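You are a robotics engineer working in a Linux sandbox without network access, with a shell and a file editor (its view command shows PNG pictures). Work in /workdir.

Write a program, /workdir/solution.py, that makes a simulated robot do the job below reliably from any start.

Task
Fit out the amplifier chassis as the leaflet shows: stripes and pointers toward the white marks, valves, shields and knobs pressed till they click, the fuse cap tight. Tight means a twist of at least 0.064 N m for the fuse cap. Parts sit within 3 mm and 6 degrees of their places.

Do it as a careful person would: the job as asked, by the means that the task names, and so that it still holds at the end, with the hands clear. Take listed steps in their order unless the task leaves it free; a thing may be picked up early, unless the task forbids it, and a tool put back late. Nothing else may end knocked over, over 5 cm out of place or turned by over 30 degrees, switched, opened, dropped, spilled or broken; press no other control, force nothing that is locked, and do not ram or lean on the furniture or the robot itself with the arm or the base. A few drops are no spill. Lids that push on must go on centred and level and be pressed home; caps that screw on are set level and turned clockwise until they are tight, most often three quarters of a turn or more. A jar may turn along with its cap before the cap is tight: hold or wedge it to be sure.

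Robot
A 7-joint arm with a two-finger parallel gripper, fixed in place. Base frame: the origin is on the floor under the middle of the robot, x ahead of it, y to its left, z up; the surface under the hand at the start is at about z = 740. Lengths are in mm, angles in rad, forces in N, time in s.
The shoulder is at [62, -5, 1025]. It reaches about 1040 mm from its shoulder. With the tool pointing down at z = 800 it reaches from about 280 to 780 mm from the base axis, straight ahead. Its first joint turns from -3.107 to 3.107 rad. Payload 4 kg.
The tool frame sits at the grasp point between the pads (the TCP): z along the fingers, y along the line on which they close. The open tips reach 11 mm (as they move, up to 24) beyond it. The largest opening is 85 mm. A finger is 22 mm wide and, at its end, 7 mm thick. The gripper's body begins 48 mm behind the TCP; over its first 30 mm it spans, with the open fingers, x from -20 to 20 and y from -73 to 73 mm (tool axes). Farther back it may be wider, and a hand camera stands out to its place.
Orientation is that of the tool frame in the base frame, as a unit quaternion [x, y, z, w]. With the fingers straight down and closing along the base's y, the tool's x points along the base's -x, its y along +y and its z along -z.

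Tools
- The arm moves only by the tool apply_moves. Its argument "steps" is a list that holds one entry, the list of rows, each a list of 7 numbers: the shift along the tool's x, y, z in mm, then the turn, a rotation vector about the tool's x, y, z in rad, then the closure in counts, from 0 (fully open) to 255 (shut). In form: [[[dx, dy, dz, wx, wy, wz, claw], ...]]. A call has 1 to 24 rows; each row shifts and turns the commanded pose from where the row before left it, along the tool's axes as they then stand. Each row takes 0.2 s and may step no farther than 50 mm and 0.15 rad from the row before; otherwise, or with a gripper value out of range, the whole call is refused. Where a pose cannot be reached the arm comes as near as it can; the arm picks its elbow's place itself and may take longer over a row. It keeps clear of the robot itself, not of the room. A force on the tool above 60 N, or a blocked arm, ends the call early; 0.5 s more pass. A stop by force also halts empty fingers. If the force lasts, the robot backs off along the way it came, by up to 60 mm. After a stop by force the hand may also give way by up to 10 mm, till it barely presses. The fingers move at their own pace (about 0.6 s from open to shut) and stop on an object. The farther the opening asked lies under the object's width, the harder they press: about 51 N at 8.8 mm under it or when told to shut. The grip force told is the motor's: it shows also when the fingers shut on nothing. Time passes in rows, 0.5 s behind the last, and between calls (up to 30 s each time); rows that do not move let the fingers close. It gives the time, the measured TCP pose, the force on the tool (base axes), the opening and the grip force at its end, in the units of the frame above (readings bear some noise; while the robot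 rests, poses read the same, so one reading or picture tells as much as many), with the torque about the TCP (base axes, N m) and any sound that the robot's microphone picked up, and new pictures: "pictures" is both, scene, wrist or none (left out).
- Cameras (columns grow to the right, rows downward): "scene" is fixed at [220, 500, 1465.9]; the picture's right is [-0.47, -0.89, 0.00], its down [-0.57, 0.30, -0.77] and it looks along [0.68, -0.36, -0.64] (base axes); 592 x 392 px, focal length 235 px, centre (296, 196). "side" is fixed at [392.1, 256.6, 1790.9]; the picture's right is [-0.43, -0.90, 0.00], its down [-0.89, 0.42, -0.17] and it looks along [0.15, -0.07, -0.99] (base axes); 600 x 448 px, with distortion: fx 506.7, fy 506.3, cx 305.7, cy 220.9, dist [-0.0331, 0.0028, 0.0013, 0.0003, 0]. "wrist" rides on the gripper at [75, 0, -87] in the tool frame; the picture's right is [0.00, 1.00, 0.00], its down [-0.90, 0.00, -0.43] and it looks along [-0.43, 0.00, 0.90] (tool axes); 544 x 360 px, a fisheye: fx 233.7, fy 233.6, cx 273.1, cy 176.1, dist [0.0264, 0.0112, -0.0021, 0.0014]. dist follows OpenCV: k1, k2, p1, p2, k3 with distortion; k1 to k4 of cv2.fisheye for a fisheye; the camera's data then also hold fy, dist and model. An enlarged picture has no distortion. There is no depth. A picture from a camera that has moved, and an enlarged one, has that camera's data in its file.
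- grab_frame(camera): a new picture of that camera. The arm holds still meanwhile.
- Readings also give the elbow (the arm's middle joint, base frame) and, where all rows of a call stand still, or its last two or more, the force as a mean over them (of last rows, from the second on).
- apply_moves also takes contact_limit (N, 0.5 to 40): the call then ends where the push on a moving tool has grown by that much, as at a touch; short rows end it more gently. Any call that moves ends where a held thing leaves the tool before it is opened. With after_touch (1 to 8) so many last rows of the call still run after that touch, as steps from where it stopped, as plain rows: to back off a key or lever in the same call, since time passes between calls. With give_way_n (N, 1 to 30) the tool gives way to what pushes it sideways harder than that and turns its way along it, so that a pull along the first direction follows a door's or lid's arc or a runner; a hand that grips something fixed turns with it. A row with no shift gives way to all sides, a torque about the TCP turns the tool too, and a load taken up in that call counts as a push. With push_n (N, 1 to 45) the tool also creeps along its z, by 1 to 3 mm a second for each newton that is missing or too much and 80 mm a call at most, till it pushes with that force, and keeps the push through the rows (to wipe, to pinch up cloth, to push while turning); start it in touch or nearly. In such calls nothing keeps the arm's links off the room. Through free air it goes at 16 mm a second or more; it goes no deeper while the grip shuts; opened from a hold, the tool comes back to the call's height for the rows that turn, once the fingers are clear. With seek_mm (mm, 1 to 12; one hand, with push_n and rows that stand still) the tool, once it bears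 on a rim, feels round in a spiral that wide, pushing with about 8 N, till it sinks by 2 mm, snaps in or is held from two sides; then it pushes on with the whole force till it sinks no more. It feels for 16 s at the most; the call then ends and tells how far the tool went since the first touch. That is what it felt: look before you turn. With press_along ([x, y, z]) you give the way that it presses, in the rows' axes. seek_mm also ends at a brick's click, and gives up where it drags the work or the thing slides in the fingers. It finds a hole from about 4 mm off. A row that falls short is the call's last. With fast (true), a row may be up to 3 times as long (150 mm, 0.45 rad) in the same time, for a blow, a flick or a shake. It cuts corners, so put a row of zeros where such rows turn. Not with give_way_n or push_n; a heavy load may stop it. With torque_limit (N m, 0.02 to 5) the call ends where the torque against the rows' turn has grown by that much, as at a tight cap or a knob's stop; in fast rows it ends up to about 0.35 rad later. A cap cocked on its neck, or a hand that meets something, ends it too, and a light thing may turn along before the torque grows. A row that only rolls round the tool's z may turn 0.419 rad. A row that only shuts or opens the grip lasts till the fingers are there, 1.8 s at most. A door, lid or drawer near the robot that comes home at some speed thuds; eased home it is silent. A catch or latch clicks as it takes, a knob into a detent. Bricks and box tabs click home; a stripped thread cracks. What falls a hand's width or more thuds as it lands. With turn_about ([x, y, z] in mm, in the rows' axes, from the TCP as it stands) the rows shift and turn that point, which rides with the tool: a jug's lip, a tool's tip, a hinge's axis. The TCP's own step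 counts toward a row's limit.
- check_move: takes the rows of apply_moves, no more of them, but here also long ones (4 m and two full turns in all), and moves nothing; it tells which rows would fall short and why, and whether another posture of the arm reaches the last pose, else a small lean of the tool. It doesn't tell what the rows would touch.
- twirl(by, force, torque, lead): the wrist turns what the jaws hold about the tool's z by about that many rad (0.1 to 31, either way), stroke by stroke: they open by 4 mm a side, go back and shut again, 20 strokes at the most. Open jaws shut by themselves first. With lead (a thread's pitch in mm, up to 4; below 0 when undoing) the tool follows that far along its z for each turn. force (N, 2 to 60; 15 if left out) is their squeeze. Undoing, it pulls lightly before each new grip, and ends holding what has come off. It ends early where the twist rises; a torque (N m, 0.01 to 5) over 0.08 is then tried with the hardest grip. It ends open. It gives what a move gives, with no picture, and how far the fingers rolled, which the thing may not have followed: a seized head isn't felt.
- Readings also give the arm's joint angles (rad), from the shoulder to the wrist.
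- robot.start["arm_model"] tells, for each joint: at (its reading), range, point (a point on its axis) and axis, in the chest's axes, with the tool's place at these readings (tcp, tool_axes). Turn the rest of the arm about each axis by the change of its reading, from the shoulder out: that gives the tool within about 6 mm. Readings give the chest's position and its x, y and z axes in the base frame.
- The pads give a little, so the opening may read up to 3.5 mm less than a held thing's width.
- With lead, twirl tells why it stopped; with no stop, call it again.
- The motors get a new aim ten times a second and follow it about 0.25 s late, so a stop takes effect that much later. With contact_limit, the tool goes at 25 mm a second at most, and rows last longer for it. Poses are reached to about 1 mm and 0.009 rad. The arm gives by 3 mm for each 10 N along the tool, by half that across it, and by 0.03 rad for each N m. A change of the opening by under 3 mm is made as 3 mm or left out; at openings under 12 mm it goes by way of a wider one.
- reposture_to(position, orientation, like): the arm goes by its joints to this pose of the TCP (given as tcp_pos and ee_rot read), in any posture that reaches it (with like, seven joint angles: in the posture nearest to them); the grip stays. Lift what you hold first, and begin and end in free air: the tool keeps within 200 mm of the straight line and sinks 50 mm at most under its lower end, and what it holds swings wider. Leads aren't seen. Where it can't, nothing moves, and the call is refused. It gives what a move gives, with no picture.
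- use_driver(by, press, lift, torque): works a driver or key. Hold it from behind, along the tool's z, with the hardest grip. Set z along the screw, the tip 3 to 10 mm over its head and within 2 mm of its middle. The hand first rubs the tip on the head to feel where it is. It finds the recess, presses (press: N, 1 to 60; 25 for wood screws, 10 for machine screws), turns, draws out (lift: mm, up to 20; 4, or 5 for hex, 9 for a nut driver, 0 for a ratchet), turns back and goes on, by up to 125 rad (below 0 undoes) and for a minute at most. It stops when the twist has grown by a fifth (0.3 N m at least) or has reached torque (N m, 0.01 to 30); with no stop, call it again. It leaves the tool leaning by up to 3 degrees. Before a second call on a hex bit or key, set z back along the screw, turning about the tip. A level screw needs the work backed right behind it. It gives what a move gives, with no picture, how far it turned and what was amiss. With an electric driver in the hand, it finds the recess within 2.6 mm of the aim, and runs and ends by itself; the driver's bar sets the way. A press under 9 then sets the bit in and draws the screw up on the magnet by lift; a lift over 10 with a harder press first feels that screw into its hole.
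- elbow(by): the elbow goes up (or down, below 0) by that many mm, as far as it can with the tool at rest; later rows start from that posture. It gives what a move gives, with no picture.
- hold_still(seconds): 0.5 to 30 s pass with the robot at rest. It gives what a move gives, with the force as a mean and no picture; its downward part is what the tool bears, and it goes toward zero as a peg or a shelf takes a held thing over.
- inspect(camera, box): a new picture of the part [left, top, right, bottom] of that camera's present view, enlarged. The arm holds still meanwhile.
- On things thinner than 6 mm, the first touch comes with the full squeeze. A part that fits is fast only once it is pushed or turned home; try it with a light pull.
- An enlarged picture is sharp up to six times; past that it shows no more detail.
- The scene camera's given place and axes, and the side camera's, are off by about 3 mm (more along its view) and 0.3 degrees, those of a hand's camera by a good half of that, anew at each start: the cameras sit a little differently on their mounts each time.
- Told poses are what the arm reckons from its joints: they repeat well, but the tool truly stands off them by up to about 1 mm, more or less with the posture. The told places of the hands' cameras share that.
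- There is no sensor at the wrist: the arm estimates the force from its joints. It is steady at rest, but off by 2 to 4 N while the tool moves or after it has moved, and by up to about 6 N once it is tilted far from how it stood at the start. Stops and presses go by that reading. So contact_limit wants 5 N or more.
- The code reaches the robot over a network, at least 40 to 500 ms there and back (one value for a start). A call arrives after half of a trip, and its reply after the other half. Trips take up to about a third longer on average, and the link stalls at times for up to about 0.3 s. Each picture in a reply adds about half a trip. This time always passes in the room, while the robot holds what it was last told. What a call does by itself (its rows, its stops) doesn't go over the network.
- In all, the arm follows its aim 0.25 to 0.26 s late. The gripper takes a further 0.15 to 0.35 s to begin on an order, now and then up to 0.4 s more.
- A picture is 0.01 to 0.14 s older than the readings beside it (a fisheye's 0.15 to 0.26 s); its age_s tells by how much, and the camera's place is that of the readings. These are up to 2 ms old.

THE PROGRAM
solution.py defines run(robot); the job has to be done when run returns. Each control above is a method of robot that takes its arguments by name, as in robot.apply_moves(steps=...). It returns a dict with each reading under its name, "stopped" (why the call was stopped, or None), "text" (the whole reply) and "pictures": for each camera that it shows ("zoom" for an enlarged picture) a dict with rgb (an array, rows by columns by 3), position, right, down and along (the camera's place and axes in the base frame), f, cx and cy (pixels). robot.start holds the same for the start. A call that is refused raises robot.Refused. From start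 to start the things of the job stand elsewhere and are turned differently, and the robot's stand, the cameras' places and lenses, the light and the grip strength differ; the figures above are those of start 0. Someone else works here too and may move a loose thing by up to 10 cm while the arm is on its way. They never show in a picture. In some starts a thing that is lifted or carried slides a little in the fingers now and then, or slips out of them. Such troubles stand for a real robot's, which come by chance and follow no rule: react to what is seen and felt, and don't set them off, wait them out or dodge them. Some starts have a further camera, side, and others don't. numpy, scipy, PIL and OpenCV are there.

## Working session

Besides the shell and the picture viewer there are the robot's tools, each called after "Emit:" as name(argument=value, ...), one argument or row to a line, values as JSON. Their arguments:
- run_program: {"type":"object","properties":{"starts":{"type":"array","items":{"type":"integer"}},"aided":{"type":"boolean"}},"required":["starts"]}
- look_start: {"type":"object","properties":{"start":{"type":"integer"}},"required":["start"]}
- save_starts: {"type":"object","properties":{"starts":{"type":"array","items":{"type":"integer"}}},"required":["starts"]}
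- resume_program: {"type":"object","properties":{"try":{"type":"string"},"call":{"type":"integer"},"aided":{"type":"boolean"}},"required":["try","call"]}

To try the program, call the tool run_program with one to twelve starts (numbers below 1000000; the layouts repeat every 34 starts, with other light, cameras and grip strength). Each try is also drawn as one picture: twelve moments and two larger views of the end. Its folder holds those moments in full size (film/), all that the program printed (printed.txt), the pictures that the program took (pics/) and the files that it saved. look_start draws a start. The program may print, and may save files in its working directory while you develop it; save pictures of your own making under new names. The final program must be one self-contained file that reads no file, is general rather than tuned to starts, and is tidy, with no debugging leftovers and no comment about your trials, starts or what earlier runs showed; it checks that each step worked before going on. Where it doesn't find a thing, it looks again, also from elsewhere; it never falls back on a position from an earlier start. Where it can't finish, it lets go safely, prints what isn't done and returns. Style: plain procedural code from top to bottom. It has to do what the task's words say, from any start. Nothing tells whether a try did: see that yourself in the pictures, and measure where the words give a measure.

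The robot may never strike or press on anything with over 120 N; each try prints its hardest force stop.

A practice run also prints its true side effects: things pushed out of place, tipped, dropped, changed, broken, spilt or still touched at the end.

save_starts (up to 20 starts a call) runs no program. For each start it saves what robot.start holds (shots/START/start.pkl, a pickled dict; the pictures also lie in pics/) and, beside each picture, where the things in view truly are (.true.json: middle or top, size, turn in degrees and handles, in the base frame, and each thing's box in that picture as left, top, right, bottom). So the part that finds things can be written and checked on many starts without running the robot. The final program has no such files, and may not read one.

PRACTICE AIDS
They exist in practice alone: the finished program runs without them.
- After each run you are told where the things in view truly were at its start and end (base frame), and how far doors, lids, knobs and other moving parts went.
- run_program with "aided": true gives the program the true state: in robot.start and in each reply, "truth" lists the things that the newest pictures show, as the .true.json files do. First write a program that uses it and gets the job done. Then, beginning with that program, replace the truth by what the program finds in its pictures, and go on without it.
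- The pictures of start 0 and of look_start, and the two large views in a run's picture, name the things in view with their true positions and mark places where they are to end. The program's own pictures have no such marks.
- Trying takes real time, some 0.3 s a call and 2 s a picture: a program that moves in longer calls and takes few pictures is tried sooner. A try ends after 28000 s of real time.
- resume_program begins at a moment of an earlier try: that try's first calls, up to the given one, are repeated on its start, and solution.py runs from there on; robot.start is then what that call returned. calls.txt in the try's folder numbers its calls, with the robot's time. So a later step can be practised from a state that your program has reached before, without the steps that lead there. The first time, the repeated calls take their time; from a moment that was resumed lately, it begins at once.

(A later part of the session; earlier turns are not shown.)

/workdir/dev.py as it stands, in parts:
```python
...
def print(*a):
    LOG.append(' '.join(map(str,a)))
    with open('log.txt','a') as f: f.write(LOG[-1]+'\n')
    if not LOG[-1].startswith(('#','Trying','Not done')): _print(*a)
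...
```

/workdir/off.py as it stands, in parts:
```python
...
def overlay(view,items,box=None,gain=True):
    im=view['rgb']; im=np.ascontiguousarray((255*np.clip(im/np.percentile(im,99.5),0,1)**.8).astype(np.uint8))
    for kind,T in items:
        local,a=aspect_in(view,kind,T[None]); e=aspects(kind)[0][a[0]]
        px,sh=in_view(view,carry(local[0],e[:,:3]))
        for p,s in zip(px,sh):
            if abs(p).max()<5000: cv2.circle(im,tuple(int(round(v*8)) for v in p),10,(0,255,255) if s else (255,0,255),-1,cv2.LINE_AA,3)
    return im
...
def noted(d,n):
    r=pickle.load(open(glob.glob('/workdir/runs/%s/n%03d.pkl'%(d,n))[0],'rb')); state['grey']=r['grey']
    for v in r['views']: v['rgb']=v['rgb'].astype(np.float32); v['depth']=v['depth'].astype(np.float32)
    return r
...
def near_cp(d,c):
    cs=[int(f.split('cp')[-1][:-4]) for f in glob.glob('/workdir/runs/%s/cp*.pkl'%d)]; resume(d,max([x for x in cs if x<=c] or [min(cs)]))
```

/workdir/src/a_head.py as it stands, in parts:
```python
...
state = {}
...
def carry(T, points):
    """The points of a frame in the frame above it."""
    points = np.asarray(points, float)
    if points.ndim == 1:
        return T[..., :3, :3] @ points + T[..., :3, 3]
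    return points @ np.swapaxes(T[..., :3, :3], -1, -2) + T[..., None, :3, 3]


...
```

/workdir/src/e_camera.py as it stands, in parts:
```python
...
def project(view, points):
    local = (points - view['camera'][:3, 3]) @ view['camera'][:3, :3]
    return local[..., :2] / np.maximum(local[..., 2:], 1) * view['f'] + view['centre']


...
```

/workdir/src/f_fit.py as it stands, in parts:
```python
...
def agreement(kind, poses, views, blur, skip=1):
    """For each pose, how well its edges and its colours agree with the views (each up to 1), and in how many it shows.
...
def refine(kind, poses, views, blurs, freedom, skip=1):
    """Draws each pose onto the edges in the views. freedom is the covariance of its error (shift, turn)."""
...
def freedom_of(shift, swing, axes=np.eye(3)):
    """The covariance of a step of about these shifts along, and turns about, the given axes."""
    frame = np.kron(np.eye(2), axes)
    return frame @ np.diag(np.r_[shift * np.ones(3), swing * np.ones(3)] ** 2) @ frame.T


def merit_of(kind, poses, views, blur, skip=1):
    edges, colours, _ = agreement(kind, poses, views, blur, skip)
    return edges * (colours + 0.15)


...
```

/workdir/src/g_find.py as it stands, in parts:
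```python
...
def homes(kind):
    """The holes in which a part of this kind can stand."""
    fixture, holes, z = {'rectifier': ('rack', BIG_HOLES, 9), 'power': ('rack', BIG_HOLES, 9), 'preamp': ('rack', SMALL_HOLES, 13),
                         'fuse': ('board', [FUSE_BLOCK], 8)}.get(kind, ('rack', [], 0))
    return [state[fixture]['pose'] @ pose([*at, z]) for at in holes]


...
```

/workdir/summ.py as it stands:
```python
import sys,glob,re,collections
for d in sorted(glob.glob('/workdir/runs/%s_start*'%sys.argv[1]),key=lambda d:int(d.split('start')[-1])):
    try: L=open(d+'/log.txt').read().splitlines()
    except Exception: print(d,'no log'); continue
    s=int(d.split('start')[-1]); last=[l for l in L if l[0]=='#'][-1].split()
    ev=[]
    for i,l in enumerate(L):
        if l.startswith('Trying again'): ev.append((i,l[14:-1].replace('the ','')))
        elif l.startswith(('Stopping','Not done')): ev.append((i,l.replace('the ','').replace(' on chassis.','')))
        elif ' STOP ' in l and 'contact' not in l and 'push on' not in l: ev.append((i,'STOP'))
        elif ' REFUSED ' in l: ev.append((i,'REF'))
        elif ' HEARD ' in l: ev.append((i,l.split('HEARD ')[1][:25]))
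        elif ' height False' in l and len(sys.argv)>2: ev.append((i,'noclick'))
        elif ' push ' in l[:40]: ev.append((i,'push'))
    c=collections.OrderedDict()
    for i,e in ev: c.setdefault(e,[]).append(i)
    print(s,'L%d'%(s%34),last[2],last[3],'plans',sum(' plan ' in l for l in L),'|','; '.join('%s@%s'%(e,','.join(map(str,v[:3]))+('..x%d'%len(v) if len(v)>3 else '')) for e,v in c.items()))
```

Emit:
run_program(
  starts=[245,246,253,254,255,257,258,259],
)

```text
start 245: the program ran to its end; ended at 1699 s after 818 calls; force stops 1, the hardest at 60 N; side effects: none; picture: runs/028_start245/film.png
truly, at the start (base frame, mm): amplifier chassis middle [573.0, 67.0, 789.0], turned -88.0 degrees; power valve middle [618.0, 281.0, 755.0], turned 114.0 degrees; power valve middle [678.0, 408.0, 793.0], turned -90.0 degrees; rectifier valve middle [678.0, 342.0, 800.0], turned -90.0 degrees; preamp valve middle [565.0, 294.0, 750.0], turned -173.0 degrees; valve shield middle [660.0, -164.0, 761.0], turned -61.0 degrees; preamp valve middle [542.0, 408.0, 783.0], turned -90.0 degrees; valve shield middle [833.0, -301.0, 754.0], turned -19.0 degrees; preamp valve middle [542.0, 342.0, 783.0], turned -90.0 degrees; valve shield middle [537.0, -264.0, 759.0], turned -90.0 degrees; pointer knob middle [584.0, -140.0, 758.0], turned -129.0 degrees; pointer knob middle [567.0, -201.0, 758.0], turned 68.0 degrees; fuse cap middle [522.0, -194.0, 757.0], turned -28.0 degrees; shield board middle [610.0, -185.0, 749.0], turned -90.0 degrees
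truly, at the end (base frame, mm): amplifier chassis middle [573.0, 67.0, 789.0], turned -88.0 degrees; power valve middle [615.0, 70.0, 831.0], turned -88.0 degrees; power valve middle [613.0, 131.0, 831.0], turned -88.0 degrees; rectifier valve middle [616.0, 7.0, 839.0], turned -88.0 degrees; preamp valve middle [537.0, 90.0, 818.0], turned -178.0 degrees; valve shield middle [534.0, 202.0, 819.0], turned -28.0 degrees; preamp valve middle [534.0, 202.0, 818.0], turned 167.0 degrees; valve shield middle [536.0, 146.0, 819.0], turned -14.0 degrees; preamp valve middle [536.0, 146.0, 818.0], turned -97.0 degrees; valve shield middle [537.0, 90.0, 819.0], turned -119.0 degrees; pointer knob middle [536.0, 30.0, 798.0], turned -88.0 degrees; pointer knob middle [537.0, -24.0, 798.0], turned -88.0 degrees; fuse cap middle [542.0, -77.0, 813.0], turned 1.0 degrees; shield board middle [610.0, -185.0, 749.0], turned -90.0 degrees; amplifier leaflet middle [831.0, 131.0, 873.0], turned -91.0 degrees; valve rack middle [610.0, 374.0, 750.0], turned -90.0 degrees
open:  t1699

start 246: the program ran to its end; ended at 1289 s after 673 calls; force stops 0; side effects: none; picture: runs/028_start246/film.png
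truly, at the start (base frame, mm): amplifier chassis middle [573.0, 105.0, 789.0], turned -91.0 degrees; power valve middle [610.0, 342.0, 793.0], turned -90.0 degrees; power valve middle [678.0, 408.0, 793.0], turned -90.0 degrees; rectifier valve middle [678.0, 342.0, 800.0], turned -90.0 degrees; preamp valve middle [610.0, 408.0, 783.0], turned -90.0 degrees; valve shield middle [682.0, -114.0, 759.0], turned 86.0 degrees; preamp valve middle [542.0, 408.0, 783.0], turned -90.0 degrees; valve shield middle [619.0, -109.0, 759.0], turned 86.0 degrees; preamp valve middle [542.0, 342.0, 783.0], turned -90.0 degrees; valve shield middle [703.0, -361.0, 754.0], turned 133.0 degrees; pointer knob middle [695.0, -169.0, 758.0], turned 39.0 degrees; pointer knob middle [706.0, -226.0, 758.0], turned 44.0 degrees; fuse cap middle [563.0, -122.0, 757.0], turned 180.0 degrees; shield board middle [609.0, -186.0, 749.0], turned -94.0 degrees
truly, at the end (base frame, mm): amplifier chassis middle [573.0, 105.0, 789.0], turned -91.0 degrees; power valve middle [616.0, 167.0, 831.0], turned -91.0 degrees; power valve middle [615.0, 106.0, 831.0], turned -91.0 degrees; rectifier valve middle [613.0, 43.0, 839.0], turned -91.0 degrees; preamp valve middle [538.0, 130.0, 818.0], turned -79.0 degrees; valve shield middle [540.0, 186.0, 819.0], turned -110.0 degrees; preamp valve middle [540.0, 186.0, 818.0], turned -179.0 degrees; valve shield middle [541.0, 242.0, 819.0], turned 119.0 degrees; preamp valve middle [541.0, 242.0, 820.0], turned 174.0 degrees; valve shield middle [538.0, 130.0, 819.0], turned 6.0 degrees; pointer knob middle [533.0, 70.0, 798.0], turned -91.0 degrees; pointer knob middle [532.0, 16.0, 798.0], turned -92.0 degrees; fuse cap middle [534.0, -37.0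, 813.0], turned -109.0 degrees; amplifier leaflet middle [847.0, 71.0, 873.0], turned -91.0 degrees; shield board middle [609.0, -186.0, 749.0], turned -94.0 degrees; valve rack middle [610.0, 374.0, 750.0], turned -90.0 degrees
open:  t1289

start 253: the program ran to its end; ended at 1315 s after 682 calls; force stops 0; side effects: none; picture: runs/028_start253/film.png
truly, at the start (base frame, mm): amplifier chassis middle [648.0, 67.0, 789.0], turned -170.0 degrees; power valve middle [710.0, 342.0, 793.0], turned -93.0 degrees; power valve middle [707.0, 270.0, 755.0], turned 26.0 degrees; rectifier valve middle [778.0, 339.0, 800.0], turned -93.0 degrees; preamp valve middle [757.0, 264.0, 750.0], turned -16.0 degrees; valve shield middle [654.0, -175.0, 761.0], turned 31.0 degrees; preamp valve middle [645.0, 412.0, 783.0], turned -93.0 degrees; valve shield middle [516.0, -182.0, 754.0], turned -13.0 degrees; preamp valve middle [655.0, 276.0, 750.0], turned -40.0 degrees; valve shield middle [670.0, -118.0, 761.0], turned 36.0 degrees; pointer knob middle [812.0, -168.0, 758.0], turned -39.0 degrees; pointer knob middle [680.0, -252.0, 753.0], turned 177.0 degrees; fuse cap middle [727.0, -216.0, 757.0], turned -43.0 degrees; shield board middle [709.0, -177.0, 749.0], turned -92.0 degrees
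truly, at the end (base frame, mm): amplifier chassis middle [648.0, 67.0, 789.0], turned -170.0 degrees; power valve middle [717.0, 37.0, 831.0], turned -170.0 degrees; power valve middle [657.0, 26.0, 831.0], turned -170.0 degrees; rectifier valve middle [595.0, 16.0, 839.0], turned -170.0 degrees; preamp valve middle [666.0, 106.0, 818.0], turned 37.0 degrees; valve shield middle [666.0, 106.0, 819.0], turned 44.0 degrees; preamp valve middle [721.0, 115.0, 818.0], turned -157.0 degrees; valve shield middle [776.0, 125.0, 819.0], turned 88.0 degrees; preamp valve middle [776.0, 125.0, 818.0], turned -46.0 degrees; valve shield middle [721.0, 115.0, 819.0], turned -7.0 degrees; pointer knob middle [606.0, 99.0, 798.0], turned -170.0 degrees; pointer knob middle [553.0, 90.0, 798.0], turned -170.0 degrees; fuse cap middle [501.0, 77.0, 813.0], turned -87.0 degrees; valve rack middle [711.0, 375.0, 750.0], turned -93.0 degrees; shield board middle [709.0, -178.0, 749.0], turned -91.0 degrees; amplifier leaflet middle [972.0, 142.0, 873.0], turned -90.0 degrees
open:  t1316

start 254: the program ran to its end; ended at 1426 s after 759 calls; force stops 0; side effects: none; picture: runs/028_start254/film.png
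truly, at the start (base frame, mm): amplifier chassis middle [586.0, 200.0, 789.0], turned -90.0 degrees; cartridge fuse middle [530.0, -52.0, 764.0], turned -90.0 degrees; power valve middle [610.0, 442.0, 793.0], turned -90.0 degrees; power valve middle [678.0, 508.0, 793.0], turned -90.0 degrees; rectifier valve middle [678.0, 442.0, 800.0], turned -90.0 degrees; preamp valve middle [610.0, 508.0, 783.0], turned -90.0 degrees; valve shield middle [656.0, 1.0, 757.0], turned 58.0 degrees; preamp valve middle [542.0, 508.0, 783.0], turned -90.0 degrees; valve shield middle [715.0, 4.0, 754.0], turned 76.0 degrees; preamp valve middle [542.0, 442.0, 783.0], turned -90.0 degrees; valve shield middle [641.0, -239.0, 754.0], turned 89.0 degrees; pointer knob middle [597.0, -42.0, 758.0], turned 153.0 degrees; pointer knob middle [701.0, -115.0, 758.0], turned -93.0 degrees; fuse cap middle [618.0, -87.0, 757.0], turned -175.0 degrees
truly, at the end (base frame, mm): amplifier chassis middle [586.0, 200.0, 789.0], turned -90.0 degrees; cartridge fuse middle [551.0, 58.0, 802.0], turned -90.0 degrees; power valve middle [628.0, 263.0, 831.0], turned -90.0 degrees; power valve middle [628.0, 202.0, 831.0], turned -90.0 degrees; rectifier valve middle [629.0, 139.0, 839.0], turned -90.0 degrees; preamp valve middle [551.0, 224.0, 818.0], turned 166.0 degrees; valve shield middle [551.0, 336.0, 819.0], turned -75.0 degrees; preamp valve middle [551.0, 280.0, 818.0], turned -175.0 degrees; valve shield middle [551.0, 280.0, 819.0], turned -78.0 degrees; preamp valve middle [552.0, 336.0, 818.0], turned 176.0 degrees; valve shield middle [551.0, 224.0, 819.0], turned -105.0 degrees; pointer knob middle [548.0, 164.0, 798.0], turned -91.0 degrees; pointer knob middle [548.0, 110.0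, 798.0], turned -89.0 degrees; fuse cap middle [551.0, 57.0, 813.0], turned -163.0 degrees; amplifier leaflet middle [861.0, 192.0, 873.0], turned -88.0 degrees; shield board middle [610.0, -85.0, 749.0], turned -90.0 degrees
open:  t1426

start 255: the program ran to its end; ended at 1303 s after 661 calls; force stops 0; side effects: none; picture: runs/028_start255/film.png
truly, at the start (base frame, mm): amplifier chassis middle [588.0, 98.0, 789.0], turned -96.0 degrees; cartridge fuse middle [530.0, -152.0, 764.0], turned -90.0 degrees; power valve middle [610.0, 342.0, 793.0], turned -90.0 degrees; power valve middle [678.0, 408.0, 793.0], turned -90.0 degrees; rectifier valve middle [678.0, 342.0, 800.0], turned -90.0 degrees; preamp valve middle [610.0, 408.0, 783.0], turned -90.0 degrees; valve shield middle [500.0, -361.0, 754.0], turned -123.0 degrees; preamp valve middle [542.0, 408.0, 783.0], turned -90.0 degrees; valve shield middle [695.0, -218.0, 780.0], turned -90.0 degrees; preamp valve middle [542.0, 342.0, 783.0], turned -90.0 degrees; valve shield middle [539.0, -324.0, 754.0], turned -144.0 degrees; pointer knob middle [654.0, -159.0, 758.0], turned -21.0 degrees; pointer knob middle [605.0, -150.0, 758.0], turned -105.0 degrees; fuse cap middle [561.0, -171.0, 757.0], turned 12.0 degrees; valve rack middle [610.0, 375.0, 750.0], turned -90.0 degrees; t-shirt middle [598.0, 605.0, 751.0], its own corners (two of the hem, then the upper outer ends) [[755.0, 650.0, 749.0], [755.0, 558.0, 750.0], [653.0, 505.0, 750.0], [653.0, 706.0, 750.0]], the middle of its top edge [781.0, 605.0, 742.0], 29% lying open
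truly, at the end (base frame, mm): amplifier chassis middle [588.0, 98.0, 789.0], turned -96.0 degrees; power valve middle [636.0, 156.0, 831.0], turned -96.0 degrees; power valve middle [629.0, 95.0, 831.0], turned -96.0 degrees; rectifier valve middle [623.0, 33.0, 839.0], turned -96.0 degrees; preamp valve middle [556.0, 126.0, 818.0], turned 169.0 degrees; valve shield middle [556.0, 126.0, 819.0], turned 174.0 degrees; preamp valve middle [562.0, 181.0, 818.0], turned -176.0 degrees; valve shield middle [568.0, 237.0, 819.0], turned 179.0 degrees; preamp valve middle [568.0, 237.0, 818.0], turned -178.0 degrees; valve shield middle [562.0, 181.0, 819.0], turned -73.0 degrees; pointer knob middle [546.0, 66.0, 798.0], turned -97.0 degrees; pointer knob middle [540.0, 13.0, 798.0], turned -96.0 degrees; fuse cap middle [538.0, -40.0, 813.0], turned 59.0 degrees; shield board middle [610.0, -185.0, 749.0], turned -90.0 degrees; amplifier leaflet middle [853.0, 225.0, 873.0], turned -91.0 degrees; valve rack middle [610.0, 375.0, 750.0], turned -90.0 degrees
open:  t1303

start 257: the program ran to its end; ended at 1578 s after 733 calls; force stops 0; side effects: none; picture: runs/028_start257/film.png
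truly, at the start (base frame, mm): amplifier chassis middle [601.0, -10.0, 789.0], turned -90.0 degrees; cartridge fuse middle [530.0, -252.0, 764.0], turned -90.0 degrees; power valve middle [610.0, 242.0, 793.0], turned -90.0 degrees; power valve middle [678.0, 308.0, 793.0], turned -90.0 degrees; rectifier valve middle [678.0, 242.0, 800.0], turned -90.0 degrees; preamp valve middle [610.0, 308.0, 783.0], turned -90.0 degrees; valve shield middle [693.0, -230.0, 761.0], turned 75.0 degrees; preamp valve middle [542.0, 308.0, 783.0], turned -90.0 degrees; valve shield middle [758.0, -233.0, 754.0], turned -125.0 degrees; preamp valve middle [606.0, 197.0, 750.0], turned -82.0 degrees; valve shield middle [624.0, -299.0, 761.0], turned -124.0 degrees; pointer knob middle [639.0, -198.0, 748.0], turned -99.0 degrees; pointer knob middle [480.0, -328.0, 750.0], turned -42.0 degrees; fuse cap middle [682.0, -340.0, 757.0], turned 30.0 degrees; valve rack middle [610.0, 275.0, 750.0], turned -90.0 degrees
truly, at the end (base frame, mm): amplifier chassis middle [602.0, -10.0, 789.0], turned -90.0 degrees; power valve middle [644.0, -8.0, 831.0], turned -90.0 degrees; power valve middle [643.0, 53.0, 831.0], turned -90.0 degrees; rectifier valve middle [643.0, -71.0, 839.0], turned -90.0 degrees; preamp valve middle [566.0, 126.0, 818.0], turned -92.0 degrees; valve shield middle [567.0, 14.0, 819.0], turned -112.0 degrees; preamp valve middle [566.0, 70.0, 818.0], turned -85.0 degrees; valve shield middle [566.0, 70.0, 819.0], turned 91.0 degrees; preamp valve middle [566.0, 14.0, 818.0], turned -35.0 degrees; valve shield middle [566.0, 126.0, 819.0], turned 105.0 degrees; pointer knob middle [563.0, -46.0, 798.0], turned -90.0 degrees; pointer knob middle [563.0, -100.0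, 798.0], turned -90.0 degrees; fuse cap middle [567.0, -153.0, 813.0], turned 16.0 degrees; amplifier leaflet middle [863.0, -7.0, 873.0], turned -92.0 degrees; shield board middle [612.0, -283.0, 749.0], turned -90.0 degrees; valve rack middle [610.0, 275.0, 750.0], turned -90.0 degrees
open:  t1578

start 258: the program ran to its end; ended at 1810 s after 864 calls; force stops 0; side effects: none; picture: runs/028_start258/film.png
truly, at the start (base frame, mm): amplifier chassis middle [592.0, 202.0, 789.0], turned -104.0 degrees; cartridge fuse middle [530.0, -52.0, 764.0], turned -90.0 degrees; power valve middle [610.0, 442.0, 793.0], turned -90.0 degrees; power valve middle [678.0, 508.0, 793.0], turned -90.0 degrees; rectifier valve middle [678.0, 442.0, 800.0], turned -90.0 degrees; preamp valve middle [610.0, 508.0, 783.0], turned -90.0 degrees; valve shield middle [708.0, -10.0, 759.0], turned 90.0 degrees; preamp valve middle [542.0, 508.0, 783.0], turned -90.0 degrees; valve shield middle [391.0, -28.0, 754.0], turned 159.0 degrees; preamp valve middle [542.0, 442.0, 783.0], turned -90.0 degrees; valve shield middle [510.0, -135.0, 761.0], turned 172.0 degrees; pointer knob middle [573.0, -49.0, 758.0], turned -161.0 degrees; pointer knob middle [577.0, -120.0, 758.0], turned -60.0 degrees; fuse cap middle [644.0, -49.0, 757.0], turned 0.0 degrees; valve rack middle [610.0, 475.0, 750.0], turned -90.0 degrees; amplifier leaflet middle [870.0, 237.0, 873.0], turned -91.0 degrees
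truly, at the end (base frame, mm): amplifier chassis middle [592.0, 202.0, 789.0], turned -104.0 degrees; power valve middle [647.0, 253.0, 831.0], turned -104.0 degrees; power valve middle [634.0, 193.0, 831.0], turned -104.0 degrees; rectifier valve middle [678.0, 442.0, 800.0], turned -90.0 degrees; preamp valve middle [564.0, 234.0, 818.0], turned 165.0 degrees; valve shield middle [591.0, 342.0, 819.0], turned 120.0 degrees; preamp valve middle [577.0, 288.0, 818.0], turned 155.0 degrees; valve shield middle [564.0, 234.0, 819.0], turned -17.0 degrees; preamp valve middle [590.0, 343.0, 818.0], turned 165.0 degrees; valve shield middle [577.0, 288.0, 819.0], turned 149.0 degrees; pointer knob middle [546.0, 176.0, 798.0], turned -104.0 degrees; pointer knob middle [533.0, 124.0, 798.0], turned -104.0 degrees; fuse cap middle [524.0, 72.0, 813.0], turned 16.0 degrees; shield board middle [610.0, -85.0, 749.0], turned -90.0 degrees; amplifier leaflet middle [870.0, 237.0, 873.0], turned -91.0 degrees; valve rack middle [610.0, 475.0, 750.0], turned -90.0 degrees
open: rectifier t1810

start 259: the program ran to its end; ended at 1916 s after 885 calls; force stops 0; side effects: none; picture: runs/028_start259/film.png
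truly, at the start (base frame, mm): amplifier chassis middle [660.0, -55.0, 789.0], turned -90.0 degrees; cartridge fuse middle [580.0, -302.0, 764.0], turned -90.0 degrees; power valve middle [660.0, 192.0, 793.0], turned -90.0 degrees; power valve middle [728.0, 258.0, 793.0], turned -90.0 degrees; rectifier valve middle [728.0, 192.0, 800.0], turned -90.0 degrees; preamp valve middle [660.0, 258.0, 783.0], turned -90.0 degrees; valve shield middle [679.0, -359.0, 761.0], turned -81.0 degrees; preamp valve middle [592.0, 258.0, 783.0], turned -90.0 degrees; valve shield middle [628.0, -370.0, 761.0], turned -130.0 degrees; preamp valve middle [658.0, 126.0, 750.0], turned -90.0 degrees; valve shield middle [756.0, -349.0, 761.0], turned -24.0 degrees; pointer knob middle [582.0, -255.0, 753.0], turned 111.0 degrees; pointer knob middle [645.0, -292.0, 758.0], turned 18.0 degrees; fuse cap middle [719.0, -422.0, 749.0], turned -3.0 degrees; valve rack middle [660.0, 225.0, 750.0], turned -90.0 degrees
truly, at the end (base frame, mm): amplifier chassis middle [660.0, -55.0, 789.0], turned -90.0 degrees; cartridge fuse middle [625.0, -198.0, 802.0], turned -89.0 degrees; power valve middle [702.0, -53.0, 831.0], turned -90.0 degrees; power valve middle [701.0, 8.0, 831.0], turned -90.0 degrees; rectifier valve middle [702.0, -116.0, 839.0], turned -90.0 degrees; preamp valve middle [625.0, 25.0, 818.0], turned 180.0 degrees; valve shield middle [625.0, 81.0, 819.0], turned -133.0 degrees; preamp valve middle [625.0, 81.0, 817.0], turned -73.0 degrees; valve shield middle [625.0, 25.0, 819.0], turned -120.0 degrees; preamp valve middle [625.0, -31.0, 818.0], turned 146.0 degrees; valve shield middle [625.0, -31.0, 819.0], turned 148.0 degrees; pointer knob middle [622.0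, -91.0, 798.0], turned -90.0 degrees; pointer knob middle [622.0, -145.0, 798.0], turned -89.0 degrees; fuse cap middle [625.0, -198.0, 813.0], turned 111.0 degrees; shield board middle [660.0, -335.0, 749.0], turned -90.0 degrees; amplifier leaflet middle [898.0, 51.0, 873.0], turned -91.0 degrees
open:  t1916
```

```bash
cd /workdir; python3 summ.py 028 2>&1 | cut -c1-200 | head -70
```

```text
245 L7 t1698 r2112/213 plans 18 | push@82; REF@177,225,226..x6; shield did not stay where it was put@205; STOP@214,279; shield slipped out of fingers@215
246 L8 t1288 r1745/164 plans 16 | REF@177,186
253 L15 t1315 r1693/165 plans 17 | REF@17,103,252
254 L16 t1425 r1828/183 plans 18 | power does not sit right@83; REF@102; cap is no longer where it was@244
255 L17 t1302 r1684/172 plans 15 | 
257 L19 t1577 r2035/214 plans 18 | REF@128,129,181..x4; shield is no longer where it was@157
258 L20 t1809 r2088/220 plans 12 | REF@79,80,81..x51; Not done: rectifier at (61, 42)@343
259 L21 t1915 r2369/230 plans 21 | preamp does not sit right@151; REF@193,253,254..x6; knob has shifted too far in fingers@285; knob is no longer where it was@292
```

```bash
cd /workdir; grep -nE "rectifier|sweep|Trying" runs/028_start258/log.txt | sed -E 's/^[0-9]+://; s/ r[0-9]+\/[0-9]+//' | cut -c1-150 | head -50
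```

```text
#7 c42 t108 sweep chassis [609. 439. 739.] 135 <593.1 202.0 786.1 z(0.00 -0.00 1.00) yaw-103.9>
#8 c42 t108 candidate rectifier 0.13 [678.71 443.28 807.69]
#32 c146 t354 sweep chassis [612. -84. 739.] 190 <593.1 202.0 786.1 z(0.00 -0.00 1.00) yaw-103.9>
#53 c207 t504 sweep chassis [609. 439. 739.] 120 <593.1 202.0 786.1 z(0.00 -0.00 1.00) yaw-103.9>
#58 c207 t504 candidate rectifier 0.19 [678.53 442.56 808.79]
#62 c226 t552 sweep chassis [609. 439. 739.] 220 <593.1 202.0 786.1 z(0.00 -0.00 1.00) yaw-103.9>
#68 c226 t552 candidate rectifier 0.19 [678.7  442.68 807.92]
#69 c226 t552 candidate rectifier 0.17 [675.95 443.82 808.61]
#70 c226 t552 candidate rectifier 0.14 [669.22 446.23 812.58]
#72 c236 t580 sweep chassis [609. 439. 739.] 150 <593.1 202.0 786.1 z(0.00 -0.00 1.00) yaw-103.9>
#78 c236 t580 candidate rectifier 0.18 [675.87 444.53 810.14]
#83 c250 t612 sweep chassis [389. 439. 739.] 150 <593.1 202.0 786.1 z(0.00 -0.00 1.00) yaw-103.9>
#85 c259 t634 sweep chassis [609. 219. 739.] 150 <593.1 202.0 786.1 z(0.00 -0.00 1.00) yaw-103.9>
#87 c267 t655 sweep chassis [609. 659. 739.] 150 <593.1 202.0 786.1 z(0.00 -0.00 1.00) yaw-103.9>
#90 c280 t697 sweep chassis [829. 439. 739.] 150 <593.1 202.0 786.1 z(0.00 -0.00 1.00) yaw-103.9>
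#91 c280 t697 candidate rectifier 0.19 [680.52 441.31 810.09]
#93 c292 t725 sweep chassis [389. 659. 739.] 150 <593.1 202.0 786.1 z(0.00 -0.00 1.00) yaw-103.9>
#94 c304 t756 sweep chassis [829. 219. 739.] 150 <593.1 202.0 786.1 z(0.00 -0.00 1.00) yaw-103.9>
#99 c319 t786 sweep chassis [389. 219. 739.] 150 <593.1 202.0 786.1 z(0.00 -0.00 1.00) yaw-103.9>
#108 c339 t821 sweep chassis [169. 439. 739.] 150 <593.1 202.0 786.1 z(0.00 -0.00 1.00) yaw-103.9>
#110 c348 t848 sweep chassis [609.  -1. 739.] 150 <593.1 202.0 786.1 z(0.00 -0.00 1.00) yaw-103.9>
#150 c398 t904 sweep chassis [169. 219. 739.] 150 <593.1 202.0 786.1 z(0.00 -0.00 1.00) yaw-103.9>
#151 c409 t930 sweep chassis [389. 879. 739.] 150 <593.1 202.0 786.1 z(0.00 -0.00 1.00) yaw-103.9>
#153 c419 t957 sweep chassis [389.  -1. 739.] 150 <593.1 202.0 786.1 z(0.00 -0.00 1.00) yaw-103.9>
#156 c431 t990 sweep chassis [829.  -1. 739.] 150 <593.1 202.0 786.1 z(0.00 -0.00 1.00) yaw-103.9>
#158 c442 t1027 sweep chassis [169.  -1. 739.] 150 <593.1 202.0 786.1 z(0.00 -0.00 1.00) yaw-103.9>
#160 c452 t1052 sweep chassis [ 609. -221.  739.] 150 <593.1 202.0 786.1 z(0.00 -0.00 1.00) yaw-103.9>
#164 c460 t1078 sweep chassis [ 389. -221.  739.] 150 <593.1 202.0 786.1 z(0.00 -0.00 1.00) yaw-103.9>
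#167 c470 t1105 sweep chassis [ 829. -221.  739.] 150 <593.1 202.0 786.1 z(0.00 -0.00 1.00) yaw-103.9>
#168 c478 t1128 sweep chassis [ 169. -221.  739.] 150 <593.1 202.0 786.1 z(0.00 -0.00 1.00) yaw-103.9>
Not done: the rectifier at (61, 42) on the chassis.
open: rectifier t1810
```

```bash
cd /workdir; export OMP_NUM_THREADS=1 OPENBLAS_NUM_THREADS=1; cat > t36.py <<'E'
exec(open('off.py').read())
near_cp('028_start258',230); V=noted('028_start258',53)['views']
state['things']=[t for t in state['things']]
home=homes('rectifier')[0]; print(home[:3,3], [h[:3,3] for h in homes('rectifier')])
part=[p for p in state['parts'] if p['kind']=='rectifier'][0]
for h in homes('rectifier'):
    f=refine('rectifier',h[None],V,[1.5,1,1,0.7],freedom_of(1.5,0.03)); print(f[0][:3,3],merit_of('rectifier',f,V,0.7),agreement('rectifier',f,V,0.7))
T=[]
for v in V:
    im=overlay(v,[]); c=project(v,carry(home,50*Z)).astype(int); r=130
    im2=overlay(v,[('rectifier',home)])
    for k in (im,im2):
        k=cv2.copyMakeBorder(k,r,r,r,r,cv2.BORDER_CONSTANT)[c[1]:c[1]+2*r,c[0]:c[0]+2*r]; T.append(cv2.resize(k,(300,300)))
cv2.imwrite('tmp/v.png',np.vstack([np.hstack(T[0::2]),np.hstack(T[1::2])])[:,:,::-1])
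E
python3 t36.py; grep -h "candidate" runs/02[238]_*/log.txt | awk '{print $6,$7}' | sort | awk '{a[$1]=a[$1]" "$2} END{for(k in a) print k, a[k]}' | cut -c1-700; sed -n 1,135p src/f_fit.py
```

```text
[542.83 508.75 748.11] [array([542.83, 508.75, 748.11]), array([610.83, 508.74, 748.11]), array([542.82, 442.75, 748.11])]
[542.52 508.46 747.27] [0.02] (array([0.04]), array([0.22]), array([3.86]))
[612.62 509.23 748.64] [0.01] (array([0.03]), array([0.2]), array([3.84]))
[542.46 443.13 748.13] [0.01] (array([0.03]), array([0.22]), array([3.95]))
preamp  0.07 0.11 0.11 0.12 0.12 0.13 0.14 0.14 0.14 0.15 0.15 0.15 0.16 0.17 0.17 0.17 0.17 0.21 0.23 0.23 0.23 0.25 0.25 0.25 0.25 0.25 0.26 0.26 0.28 0.28 0.29 0.30 0.31 0.31 0.31 0.31 0.31 0.31 0.31 0.32 0.33 0.33 0.33 0.34 0.34 0.34 0.34 0.35 0.35 0.35 0.36 0.36 0.36 0.36 0.36 0.37 0.37 0.38 0.38 0.38 0.38 0.38 0.38 0.39 0.40 0.40 0.40 0.40 0.40 0.40 0.41 0.41 0.41 0.41 0.42 0.42 0.42 0.43 0.43 0.44 0.44 0.44 0.44 0.45 0.47 0.47 0.48 0.48 0.48 0.50 0.52 0.52
cap  0.13 0.32 0.36 0.40 0.42 0.42 0.43 0.43 0.44 0.44 0.45 0.45 0.46 0.46 0.47 0.48 0.49 0.49 0.51 0.51 0.52 0.53 0.53 0.54 0.55 0.55 0.55 0.60
rectifier  0.13 0.14 0.15 0.17 0.17 0.17 0.18 0.18 0.19 0.19 0.19 0.21 0.23 0.30 0.31 0.35 0.35 0.40 0.43 0.43 0.45 0.45 0.46 0.48 0.48 0.48 0.50 0.50 0.51 0.53 0.53 0.55 0.55 0.56 0.56 0.59 0.62
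power  0.11 0.12 0.14 0.17 0.18 0.21 0.26 0.35 0.37 0.38 0.39 0.39 0.40 0.40 0.41 0.41 0.41 0.42 0.43 0.43 0.43 0.44 0.44 0.44 0.44 0.44 0.45 0.45 0.45 0.45 0.46 0.46 0.46 0.47 0.47 0.49 0.49 0.49 0.49 0.50 0.50 0.50 0.50 0.51 0.51 0.51 0.51 0.52 0.52 0.52 0.52 0.53 0.53 0.55 0.55 0.56 0.56 0.58 0.61
shield  0.28 0.30 0.30 0.31 0.31 0.32 0.33 0.35 0.35 0.35 0.35 0.37 0.38 0.38 0.38 0.39 0.39 0.39 0.39 0.39 0.39 0.40 0.40 0.40 0.41 0.41 0.41 0.41 0.41 0.41 0.41 0.42 0.42 0.43 0.44 0.44 0.44 0.44 0.45 0.45 0.45 0.45 0.45 0.45 0.46 0.46 0.47 0.47 0.48 0.48 0.48 0.48 0.48 0.48 0.49 0.49 0.49 0.50 0.51 0.51 0.52 0.53 0.53 0.53 0.53 0.54 0.54 0.54 0.55 0.56 0.57 0.57 0.57 0.58 0.58 0.63 0.65
knob  0.18 0.20 0.21 0.22 0.23 0.24 0.25 0.25 0.25 0.26 0.26 0.27 0.27 0.27 0.27 0.28 0.28 0.28 0.29 0.29 0.29 0.30 0.30 0.30 0.30 0.30 0.30 0.31 0.31 0.31 0.31 0.31 0.32 0.32 0.32 0.32 0.33 0.33 0.33 0.33 0.34 0.34 0.34 0.34 0.35 0.35 0.35 0.35 0.35 0.36 0.37 0.37 0.37 0.37 0.38 0.38 0.39 0.40 0.40 0.42 0.45 0.48 0.50 0.55 0.55 0.56 0.56 0.57 0.57 0.57 0.57 0.57 0.58 0.58 0.58 0.59 0.59 0.59 0.59 0.59 0.60 0.60 0.62 0.63 0.64
fuse  0.19 0.22 0.23 0.23 0.24 0.24 0.24 0.24 0.24 0.26 0.26 0.26 0.26 0.26 0.26 0.26 0.26 0.27 0.27 0.28 0.28 0.29 0.29 0.29 0.29 0.29 0.30 0.30 0.30 0.30 0.31 0.31 0.31 0.32 0.32 0.32 0.32 0.33 0.33 0.34 0.35 0.35 0.35 0.35 0.35 0.36 0.37 0.38 0.38 0.38 0.38 0.41 0.42 0.43 0.43 0.44 0.44 0.44 0.44 0.45 0.46 0.48 0.62 0.76 0.80 0.95 0.97 0.98 0.99 1.02 1.03 1.05 1.06 1.11 1.11 1.11 1.12 1.14 1.24 1.25 1.27 1.28 1.30 1.37 1.37 1.47


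# ---------------------------------------------------------------- matching things to pictures

def sample(image, pixels):
    flat = pixels.reshape(-1, 2).astype(np.float32)
    padded = np.zeros((-(-len(flat) // 4096) * 4096, 2), np.float32)
    padded[:len(flat)] = flat
    values = cv2.remap(image, padded.reshape(-1, 4096, 2), None, cv2.INTER_LINEAR)
    return values.reshape(len(padded), -1)[:len(flat)].reshape(pixels.shape[:-1] + image.shape[2:])


def tints_of(view):
    """Redness, blueness and brightness of each pixel, against the table."""
    if 'tints' not in view:
        r, g, b = np.log(cv2.GaussianBlur(view['rgb'], (0, 0), 1.0) + 4).transpose(2, 0, 1)
        light = (r + g + b) / 3
        grey = state['grey'] + np.clip(np.percentile(light, 75) - state['grey'][2], -0.3, 0.3) * Z
        view['tints'] = (np.dstack([r - g, b - g, light]) - grey).astype(np.float32)
    return view['tints']


def lines_of(view, blur):
    """The picture's edges, smeared over about blur pixels: their strength and doubled direction, as a vector."""
    level = int(np.clip(np.round(2 * np.log2(blur)), 0, 9))
    if 'lines' not in view:
        logs = np.log(cv2.GaussianBlur(view['rgb'], (0, 0), 1.1) + 30)
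        dx, dy = cv2.Scharr(logs, -1, 1, 0) / 32, cv2.Scharr(logs, -1, 0, 1) / 32
        field = cv2.GaussianBlur(np.dstack([(dx * dx - dy * dy).sum(2), 2 * (dx * dy).sum(2)]), (0, 0), 0.7)
        slope, angle = np.hypot(field[..., 0], field[..., 1]) ** 0.5, np.arctan2(field[..., 1], field[..., 0])
        pixels = np.dstack(np.meshgrid(np.arange(slope.shape[1]), np.arange(slope.shape[0])))
        beside = [sample(slope, pixels + step * heading(angle / 2)[..., :2]) for step in (-1, 1, -3, 3)]
        rise = np.maximum(slope - (beside[2] + beside[3]) / 2, 0) * (slope >= np.maximum(beside[0], beside[1]))
        strength = rise ** 2 / (rise ** 2 + (2.0 * np.percentile(slope, 35)) ** 2 + 0.006 ** 2)
        view['lines'] = {'thin': (heading(angle)[..., :2] * strength[..., None]).astype(np.float32)}
    if level not in view['lines']:
        sigma = 2 ** (level / 2)
        view['lines'][level] = cv2.GaussianBlur(view['lines']['thin'], (0, 0), sigma) * np.float32(2.5 * sigma)
    return view['lines'][level], 2 ** (level / 2)


def cover(views, solids):
    """Notes in each view how far away the hand and these solids are, so that what they hide isn't looked for."""
    for view in views:
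        rows, columns = view['rgb'].shape[:2]
        pixels = np.dstack(np.meshgrid(np.arange(0, columns, 4), np.arange(0, rows, 4))) + 1.5
        rays = np.dstack([(pixels - view['centre']) / view['f'], np.ones(pixels.shape[:2])]) @ view['camera'][:3, :3].T
        hand = [(view['tool'] @ T, half, is_round) for T, half, is_round in finger_solids(view['width'])]
        view['depth'] = np.minimum(first_hit(view['camera'][:3, 3], rays, solids + hand), 1e4).astype(np.float32)


def in_view(view, local):
    """Pixels of points given in the camera's frame, and whether the points show."""
    pixels = local[..., :2] * (view['f'] / np.maximum(local[..., 2:], 1)) + view['centre'].astype(np.float32)
    cell = (pixels / 4).astype(int)
    rows, columns = view['depth'].shape
    inside = (pixels.min(-1) > 3) & (cell[..., 0] < columns - 1) & (cell[..., 1] < rows - 1)
    return pixels, inside & (view['depth'][cell[..., 1] * inside, cell[..., 0] * inside] > local[..., 2] - 4)


def aspect_in(view, kind, poses):
    """The poses in the camera's frame, and from which way each is seen."""
    local = (inverse(view['camera']) @ poses).astype(np.float32)
    way = -(carry(local, middle_of(kind))[:, None] @ local[:, :3, :3])[:, 0]
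    return local, np.argmax(way.astype(np.float32) @ AROUND.T.astype(np.float32), 1)


def edge_response(view, kind, poses, blur, steps, skip=1, edges=None):
    """How well the picture's edges agree with the thing's (or with those given) at steps of about blur mm across them."""
    local, aspect = aspect_in(view, kind, poses)
    edges, back = aspects(kind)[0][aspect, ::skip] if edges is None else edges, np.swapaxes(local[:, :3, :3], 1, 2)
    points = edges[..., :3] @ back + local[:, None, :3, 3]
    planes = np.cross(points, edges[..., 3:6] @ back)
    planes /= np.hypot(planes[..., 0], planes[..., 1])[..., None] + 1e-6
    pixels, shown = in_view(view, points)
    image, sigma = lines_of(view, blur * view['f'] / max(np.median(points[:, 0, 2]), 50))
    found = sample(image, pixels + np.float32(sigma) * np.array(steps, np.float32)[:, None, None, None] * planes[..., :2])
    nx, ny = planes[..., 0], planes[..., 1]
    response = np.clip(found[..., 0] * (nx * nx - ny * ny) + found[..., 1] * 2 * nx * ny, -0.5, 1)
    return response, shown, points, planes, sigma, abs(edges[..., 5 if kind in ROUND else 3 if kind == 'leaflet' else 4]) > 0.7


def likeness(view, pixels, tint):
    wanted = np.array(list(TINTS.values()), np.float32)[tint]
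    off = (sample(tints_of(view), pixels) - wanted[..., 0, :]) / wanted[..., 1, :]
    return 1 / (1 + (np.sum(off * off, -1) / 5) ** 2)


def colour_response(view, kind, poses):
    local, aspect = aspect_in(view, kind, poses)
    spots = aspects(kind)[1][aspect]
    pixels, shown = in_view(view, carry(local, spots[..., :3]).astype(np.float32))
    return likeness(view, pixels, spots[..., 3].astype(int)), shown, spots[..., 3] == list(TINTS).index(MAIN_TINT[kind])


def agreement(kind, poses, views, blur, skip=1):
    """For each pose, how well its edges and its colours agree with the views (each up to 1), and in how many it shows.

    Lengthwise and crosswise edges both have to agree, and so has the thing's main tint.
    """
    good, seen = np.zeros((2, 4, len(poses)))
    reach = np.linalg.norm(aspects(kind)[0][0, :, :3] - middle_of(kind), axis=1).max()
    for view in views:
        local = carry(inverse(view['camera']), carry(poses, middle_of(kind)))
        inside = np.flatnonzero(abs(local[:, :2]).max(1) - reach < local[:, 2] * view['centre'].max() / view['f'])
        for some in np.array_split(inside, len(inside) // (1500 if kind in LENGTH else 400) + 1) if len(inside) else ():
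            response, shown, *_, lengthwise = edge_response(view, kind, poses[some], blur, [0], skip)
            alike, painted, main = colour_response(view, kind, poses[some])
            for i, (value, counted) in enumerate(((response[0], shown & lengthwise), (response[0], shown & ~lengthwise),
                                                  (alike, painted), (alike, painted & main))):
                good[i, some] += (value * counted).mean(1)
                seen[i, some] += counted.mean(1)
    doubt = np.array([[0.08], [0.08], [0.05], [0.03]]) * min(len(views), 3)
    along, across, colours, main = (np.maximum(good, 0) + 0.4 * doubt * (np.arange(4) > 1)[:, None]) / (seen + doubt)
    mirrors_ground = (kind in ('power', 'shield', 'preamp')) & (abs(poses[:, 2, 2]) > 0.95) | (kind == 'fuse')
    return np.sqrt((along + 0.02) * (across + 0.02)), np.maximum(np.minimum(colours, main), 0.5 * mirrors_ground), seen[0] + seen[1]


def refine(kind, poses, views, blurs, freedom, skip=1):
    """Draws each pose onto the edges in the views. freedom is the covariance of its error (shift, turn)."""
    gone = np.zeros((len(poses), 6, 1))
    for blur in blurs:
        normal, pull = np.zeros((len(poses), 6, 6)), np.zeros((len(poses), 6, 1))
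        middles = carry(poses, middle_of(kind))
        for view in views:
            steps = np.array([-1.5, -0.75, 0, 0.75, 1.5])
            response, shown, points, planes, sigma, _ = edge_response(view, kind, poses, blur, steps, skip)
            response = np.maximum(response, 0) ** 2 * shown
            weight = response.mean(0)
            off = 1.6 * np.tensordot(steps, response, 1) / (response.sum(0) + 1e-6) * sigma * points[..., 2] / view['f']
            planes = planes @ view['camera'][:3, :3].T
            slope = np.concatenate([planes, np.cross(carry(view['camera'], points) - middles[:, None], planes)], -1)
            weighted = np.swapaxes(slope * weight[..., None], 1, 2) * (30 / weight.shape[1] / blur ** 2)
            normal, pull = normal + weighted @ slope, pull + weighted @ off[..., None]
        step = (freedom @ np.linalg.solve(normal @ freedom + np.eye(6), pull + normal @ gone) - gone)[..., 0]
```

View /workdir/tmp/v.png

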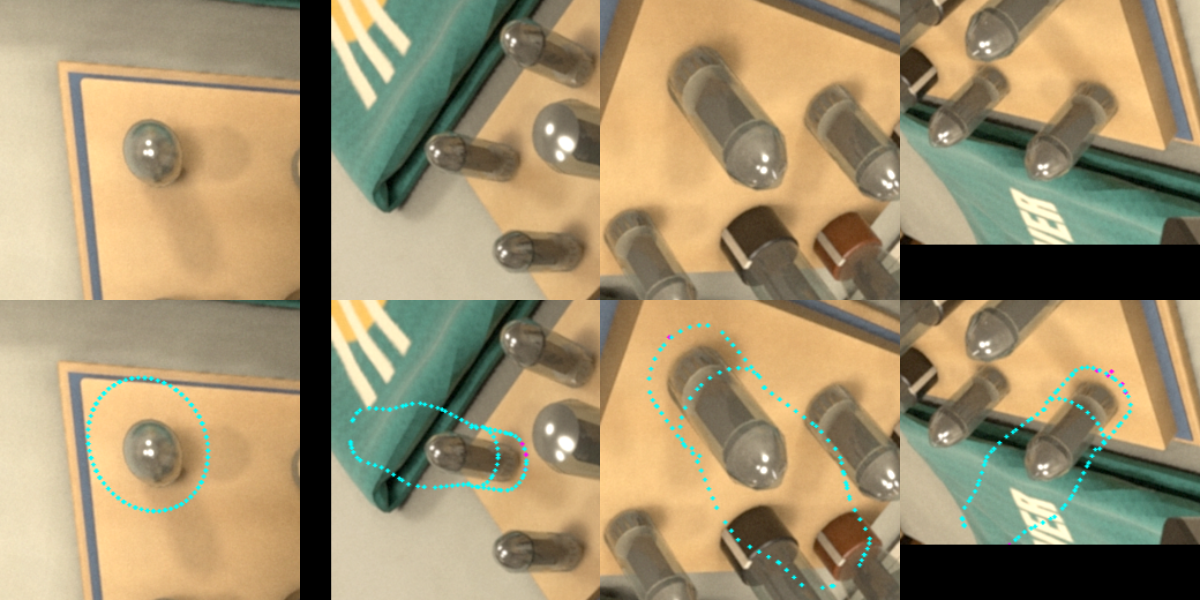

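```bash
cd /workdir; grep -n "rack" src/b_views.py | cut -c1-220; grep -H "fixture rack" runs/02[238]_*/log.txt | sed -E 's/runs\///; s/\/log.txt:#[0-9]+ c[0-9]+ t[0-9]+ r[0-9\/]+//' | cut -c1-110; grep -n "HOLES\|FUSE_BLOCK" src/*.py | cut -c1-170; sed -n 135,160p src/f_fit.py
```

```text
112:    'rack': [oblong(60.1, 95.2, 19.5), oblong(67, 104.8, 6), oblong(63.4, 100.9, 7.5)]
132:    'rack': [patch('wood', (-54, 0, 54), (-88, -34, 34, 88), 20)],
178:              rack=[block(-66, 66, -104, 104, 0, 6), block(-60, 60, -95, 95, 0, 19.5)], board=SOLIDS['board'][1:], leaflet=[], fingers=[])
022_start171 fixture rack 0.38 <610.9 478.5 740.2 z(0.00 0.00 1.00) yaw-89.8>
022_start172 fixture rack 0.34 <697.4 -235.3 739.8 z(0.00 0.00 1.00) yaw-135.0>
022_start175 fixture rack 0.38 <642.1 -226.2 740.3 z(0.00 0.00 1.00) yaw89.8>
022_start176 fixture rack 0.28 <605.8 473.1 737.8 z(0.00 0.00 1.00) yaw-89.6>
022_start179 fixture rack 0.37 <610.6 475.4 738.6 z(0.00 0.00 1.00) yaw-90.3>
022_start181 fixture rack 0.44 <610.1 478.0 739.9 z(0.00 0.00 1.00) yaw-90.4>
022_start183 fixture rack 0.47 <609.9 476.4 740.2 z(0.00 0.00 1.00) yaw-90.2>
022_start184 fixture rack 0.41 <610.0 276.9 738.0 z(0.00 0.00 1.00) yaw-90.0>
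023_start204 fixture rack 0.42 <659.0 475.6 739.2 z(0.00 0.00 1.00) yaw-89.9>
023_start207 fixture rack 0.34 <638.5 -225.4 740.4 z(0.00 0.00 1.00) yaw90.9>
023_start208 fixture rack 0.46 <610.7 523.9 739.0 z(0.00 0.00 1.00) yaw-90.5>
023_start214 fixture rack 0.31 <295.5 -613.9 738.8 z(0.00 0.00 1.00) yaw44.9>
023_start216 fixture rack 0.43 <296.3 -610.9 738.6 z(0.00 0.00 1.00) yaw44.8>
023_start222 fixture rack 0.32 <639.3 -226.7 739.8 z(0.00 0.00 1.00) yaw89.8>
023_start227 fixture rack 0.51 <641.0 -227.9 737.9 z(0.00 0.00 1.00) yaw89.7>
023_start231 fixture rack 0.33 <611.1 375.1 737.9 z(0.00 0.00 1.00) yaw-90.2>
028_start245 fixture rack 0.34 <612.2 374.3 740.2 z(0.00 0.00 1.00) yaw-90.3>
028_start246 fixture rack 0.27 <610.7 375.1 739.0 z(0.00 0.00 1.00) yaw-89.9>
028_start253 fixture rack 0.39 <713.0 377.6 739.5 z(0.00 0.00 1.00) yaw-92.7>
028_start254 fixture rack 0.32 <611.9 477.0 740.0 z(0.00 0.00 1.00) yaw-90.1>
028_start255 fixture rack 0.40 <610.9 377.8 739.1 z(0.00 0.00 1.00) yaw90.0>
028_start257 fixture rack 0.45 <609.5 275.5 737.7 z(0.00 0.00 1.00) yaw-90.3>
028_start258 fixture rack 0.33 <611.6 478.6 739.9 z(0.00 0.00 1.00) yaw89.9>
028_start259 fixture rack 0.39 <656.9 223.5 737.6 z(0.00 0.00 1.00) yaw-90.3>
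src/b_shapes.py:19:BIG_HOLES = [(33, 68), (33, 0), (-33, 68)]
src/b_shapes.py:20:SMALL_HOLES = [(-33, 0), (33, -68), (-33, -68)]
src/b_shapes.py:21:FUSE_BLOCK = (-33, -80)
src/b_views.py:113:            + [ring(13.2, 19.5, *at) for at in BIG_HOLES] + [ring(6.9, 19.5, *at) for at in SMALL_HOLES],
src/b_views.py:114:    'board': [oblong(67, 114.5, 6), oblong(63.4, 110.9, 7.5), oblong(12.3, 12.3, 17.5, 1.5, FUSE_BLOCK)],
src/g_find.py:90:    fixture, holes, z = {'rectifier': ('rack', BIG_HOLES, 9), 'power': ('rack', BIG_HOLES, 9), 'preamp': ('rack', SMALL_HOLES, 13),
src/g_find.py:91:                         'fuse': ('board', [FUSE_BLOCK], 8)}.get(kind, ('rack', [], 0))
        step = (freedom @ np.linalg.solve(normal @ freedom + np.eye(6), pull + normal @ gone) - gone)[..., 0]
        gone += step[..., None]
        poses = pose(middles + step[:, :3], turn(step[:, 3:]) @ poses[:, :3, :3]) @ pose(-middle_of(kind))
    return poses


def freedom_of(shift, swing, axes=np.eye(3)):
    """The covariance of a step of about these shifts along, and turns about, the given axes."""
    frame = np.kron(np.eye(2), axes)
    return frame @ np.diag(np.r_[shift * np.ones(3), swing * np.ones(3)] ** 2) @ frame.T


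def merit_of(kind, poses, views, blur, skip=1):
    edges, colours, _ = agreement(kind, poses, views, blur, skip)
    return edges * (colours + 0.15)


def distinct(kind, poses, merit, count, apart):
    """The best poses that differ from each other by at least that many mm somewhere."""
    order = np.argsort(-merit)[:40 * count]
    reach = LENGTH.get(kind, 200) / 2
    marks = [middle_of(kind) + reach * Z, middle_of(kind) - reach * Z] + [middle_of(kind) - 1.5 * reach * Y] * (kind not in ROUND)
    places, chosen = carry(poses[order], np.array(marks)), []
    left = np.ones(len(order), bool)
    while left.any() and len(chosen) < count:
        chosen.append(np.argmax(left))
```

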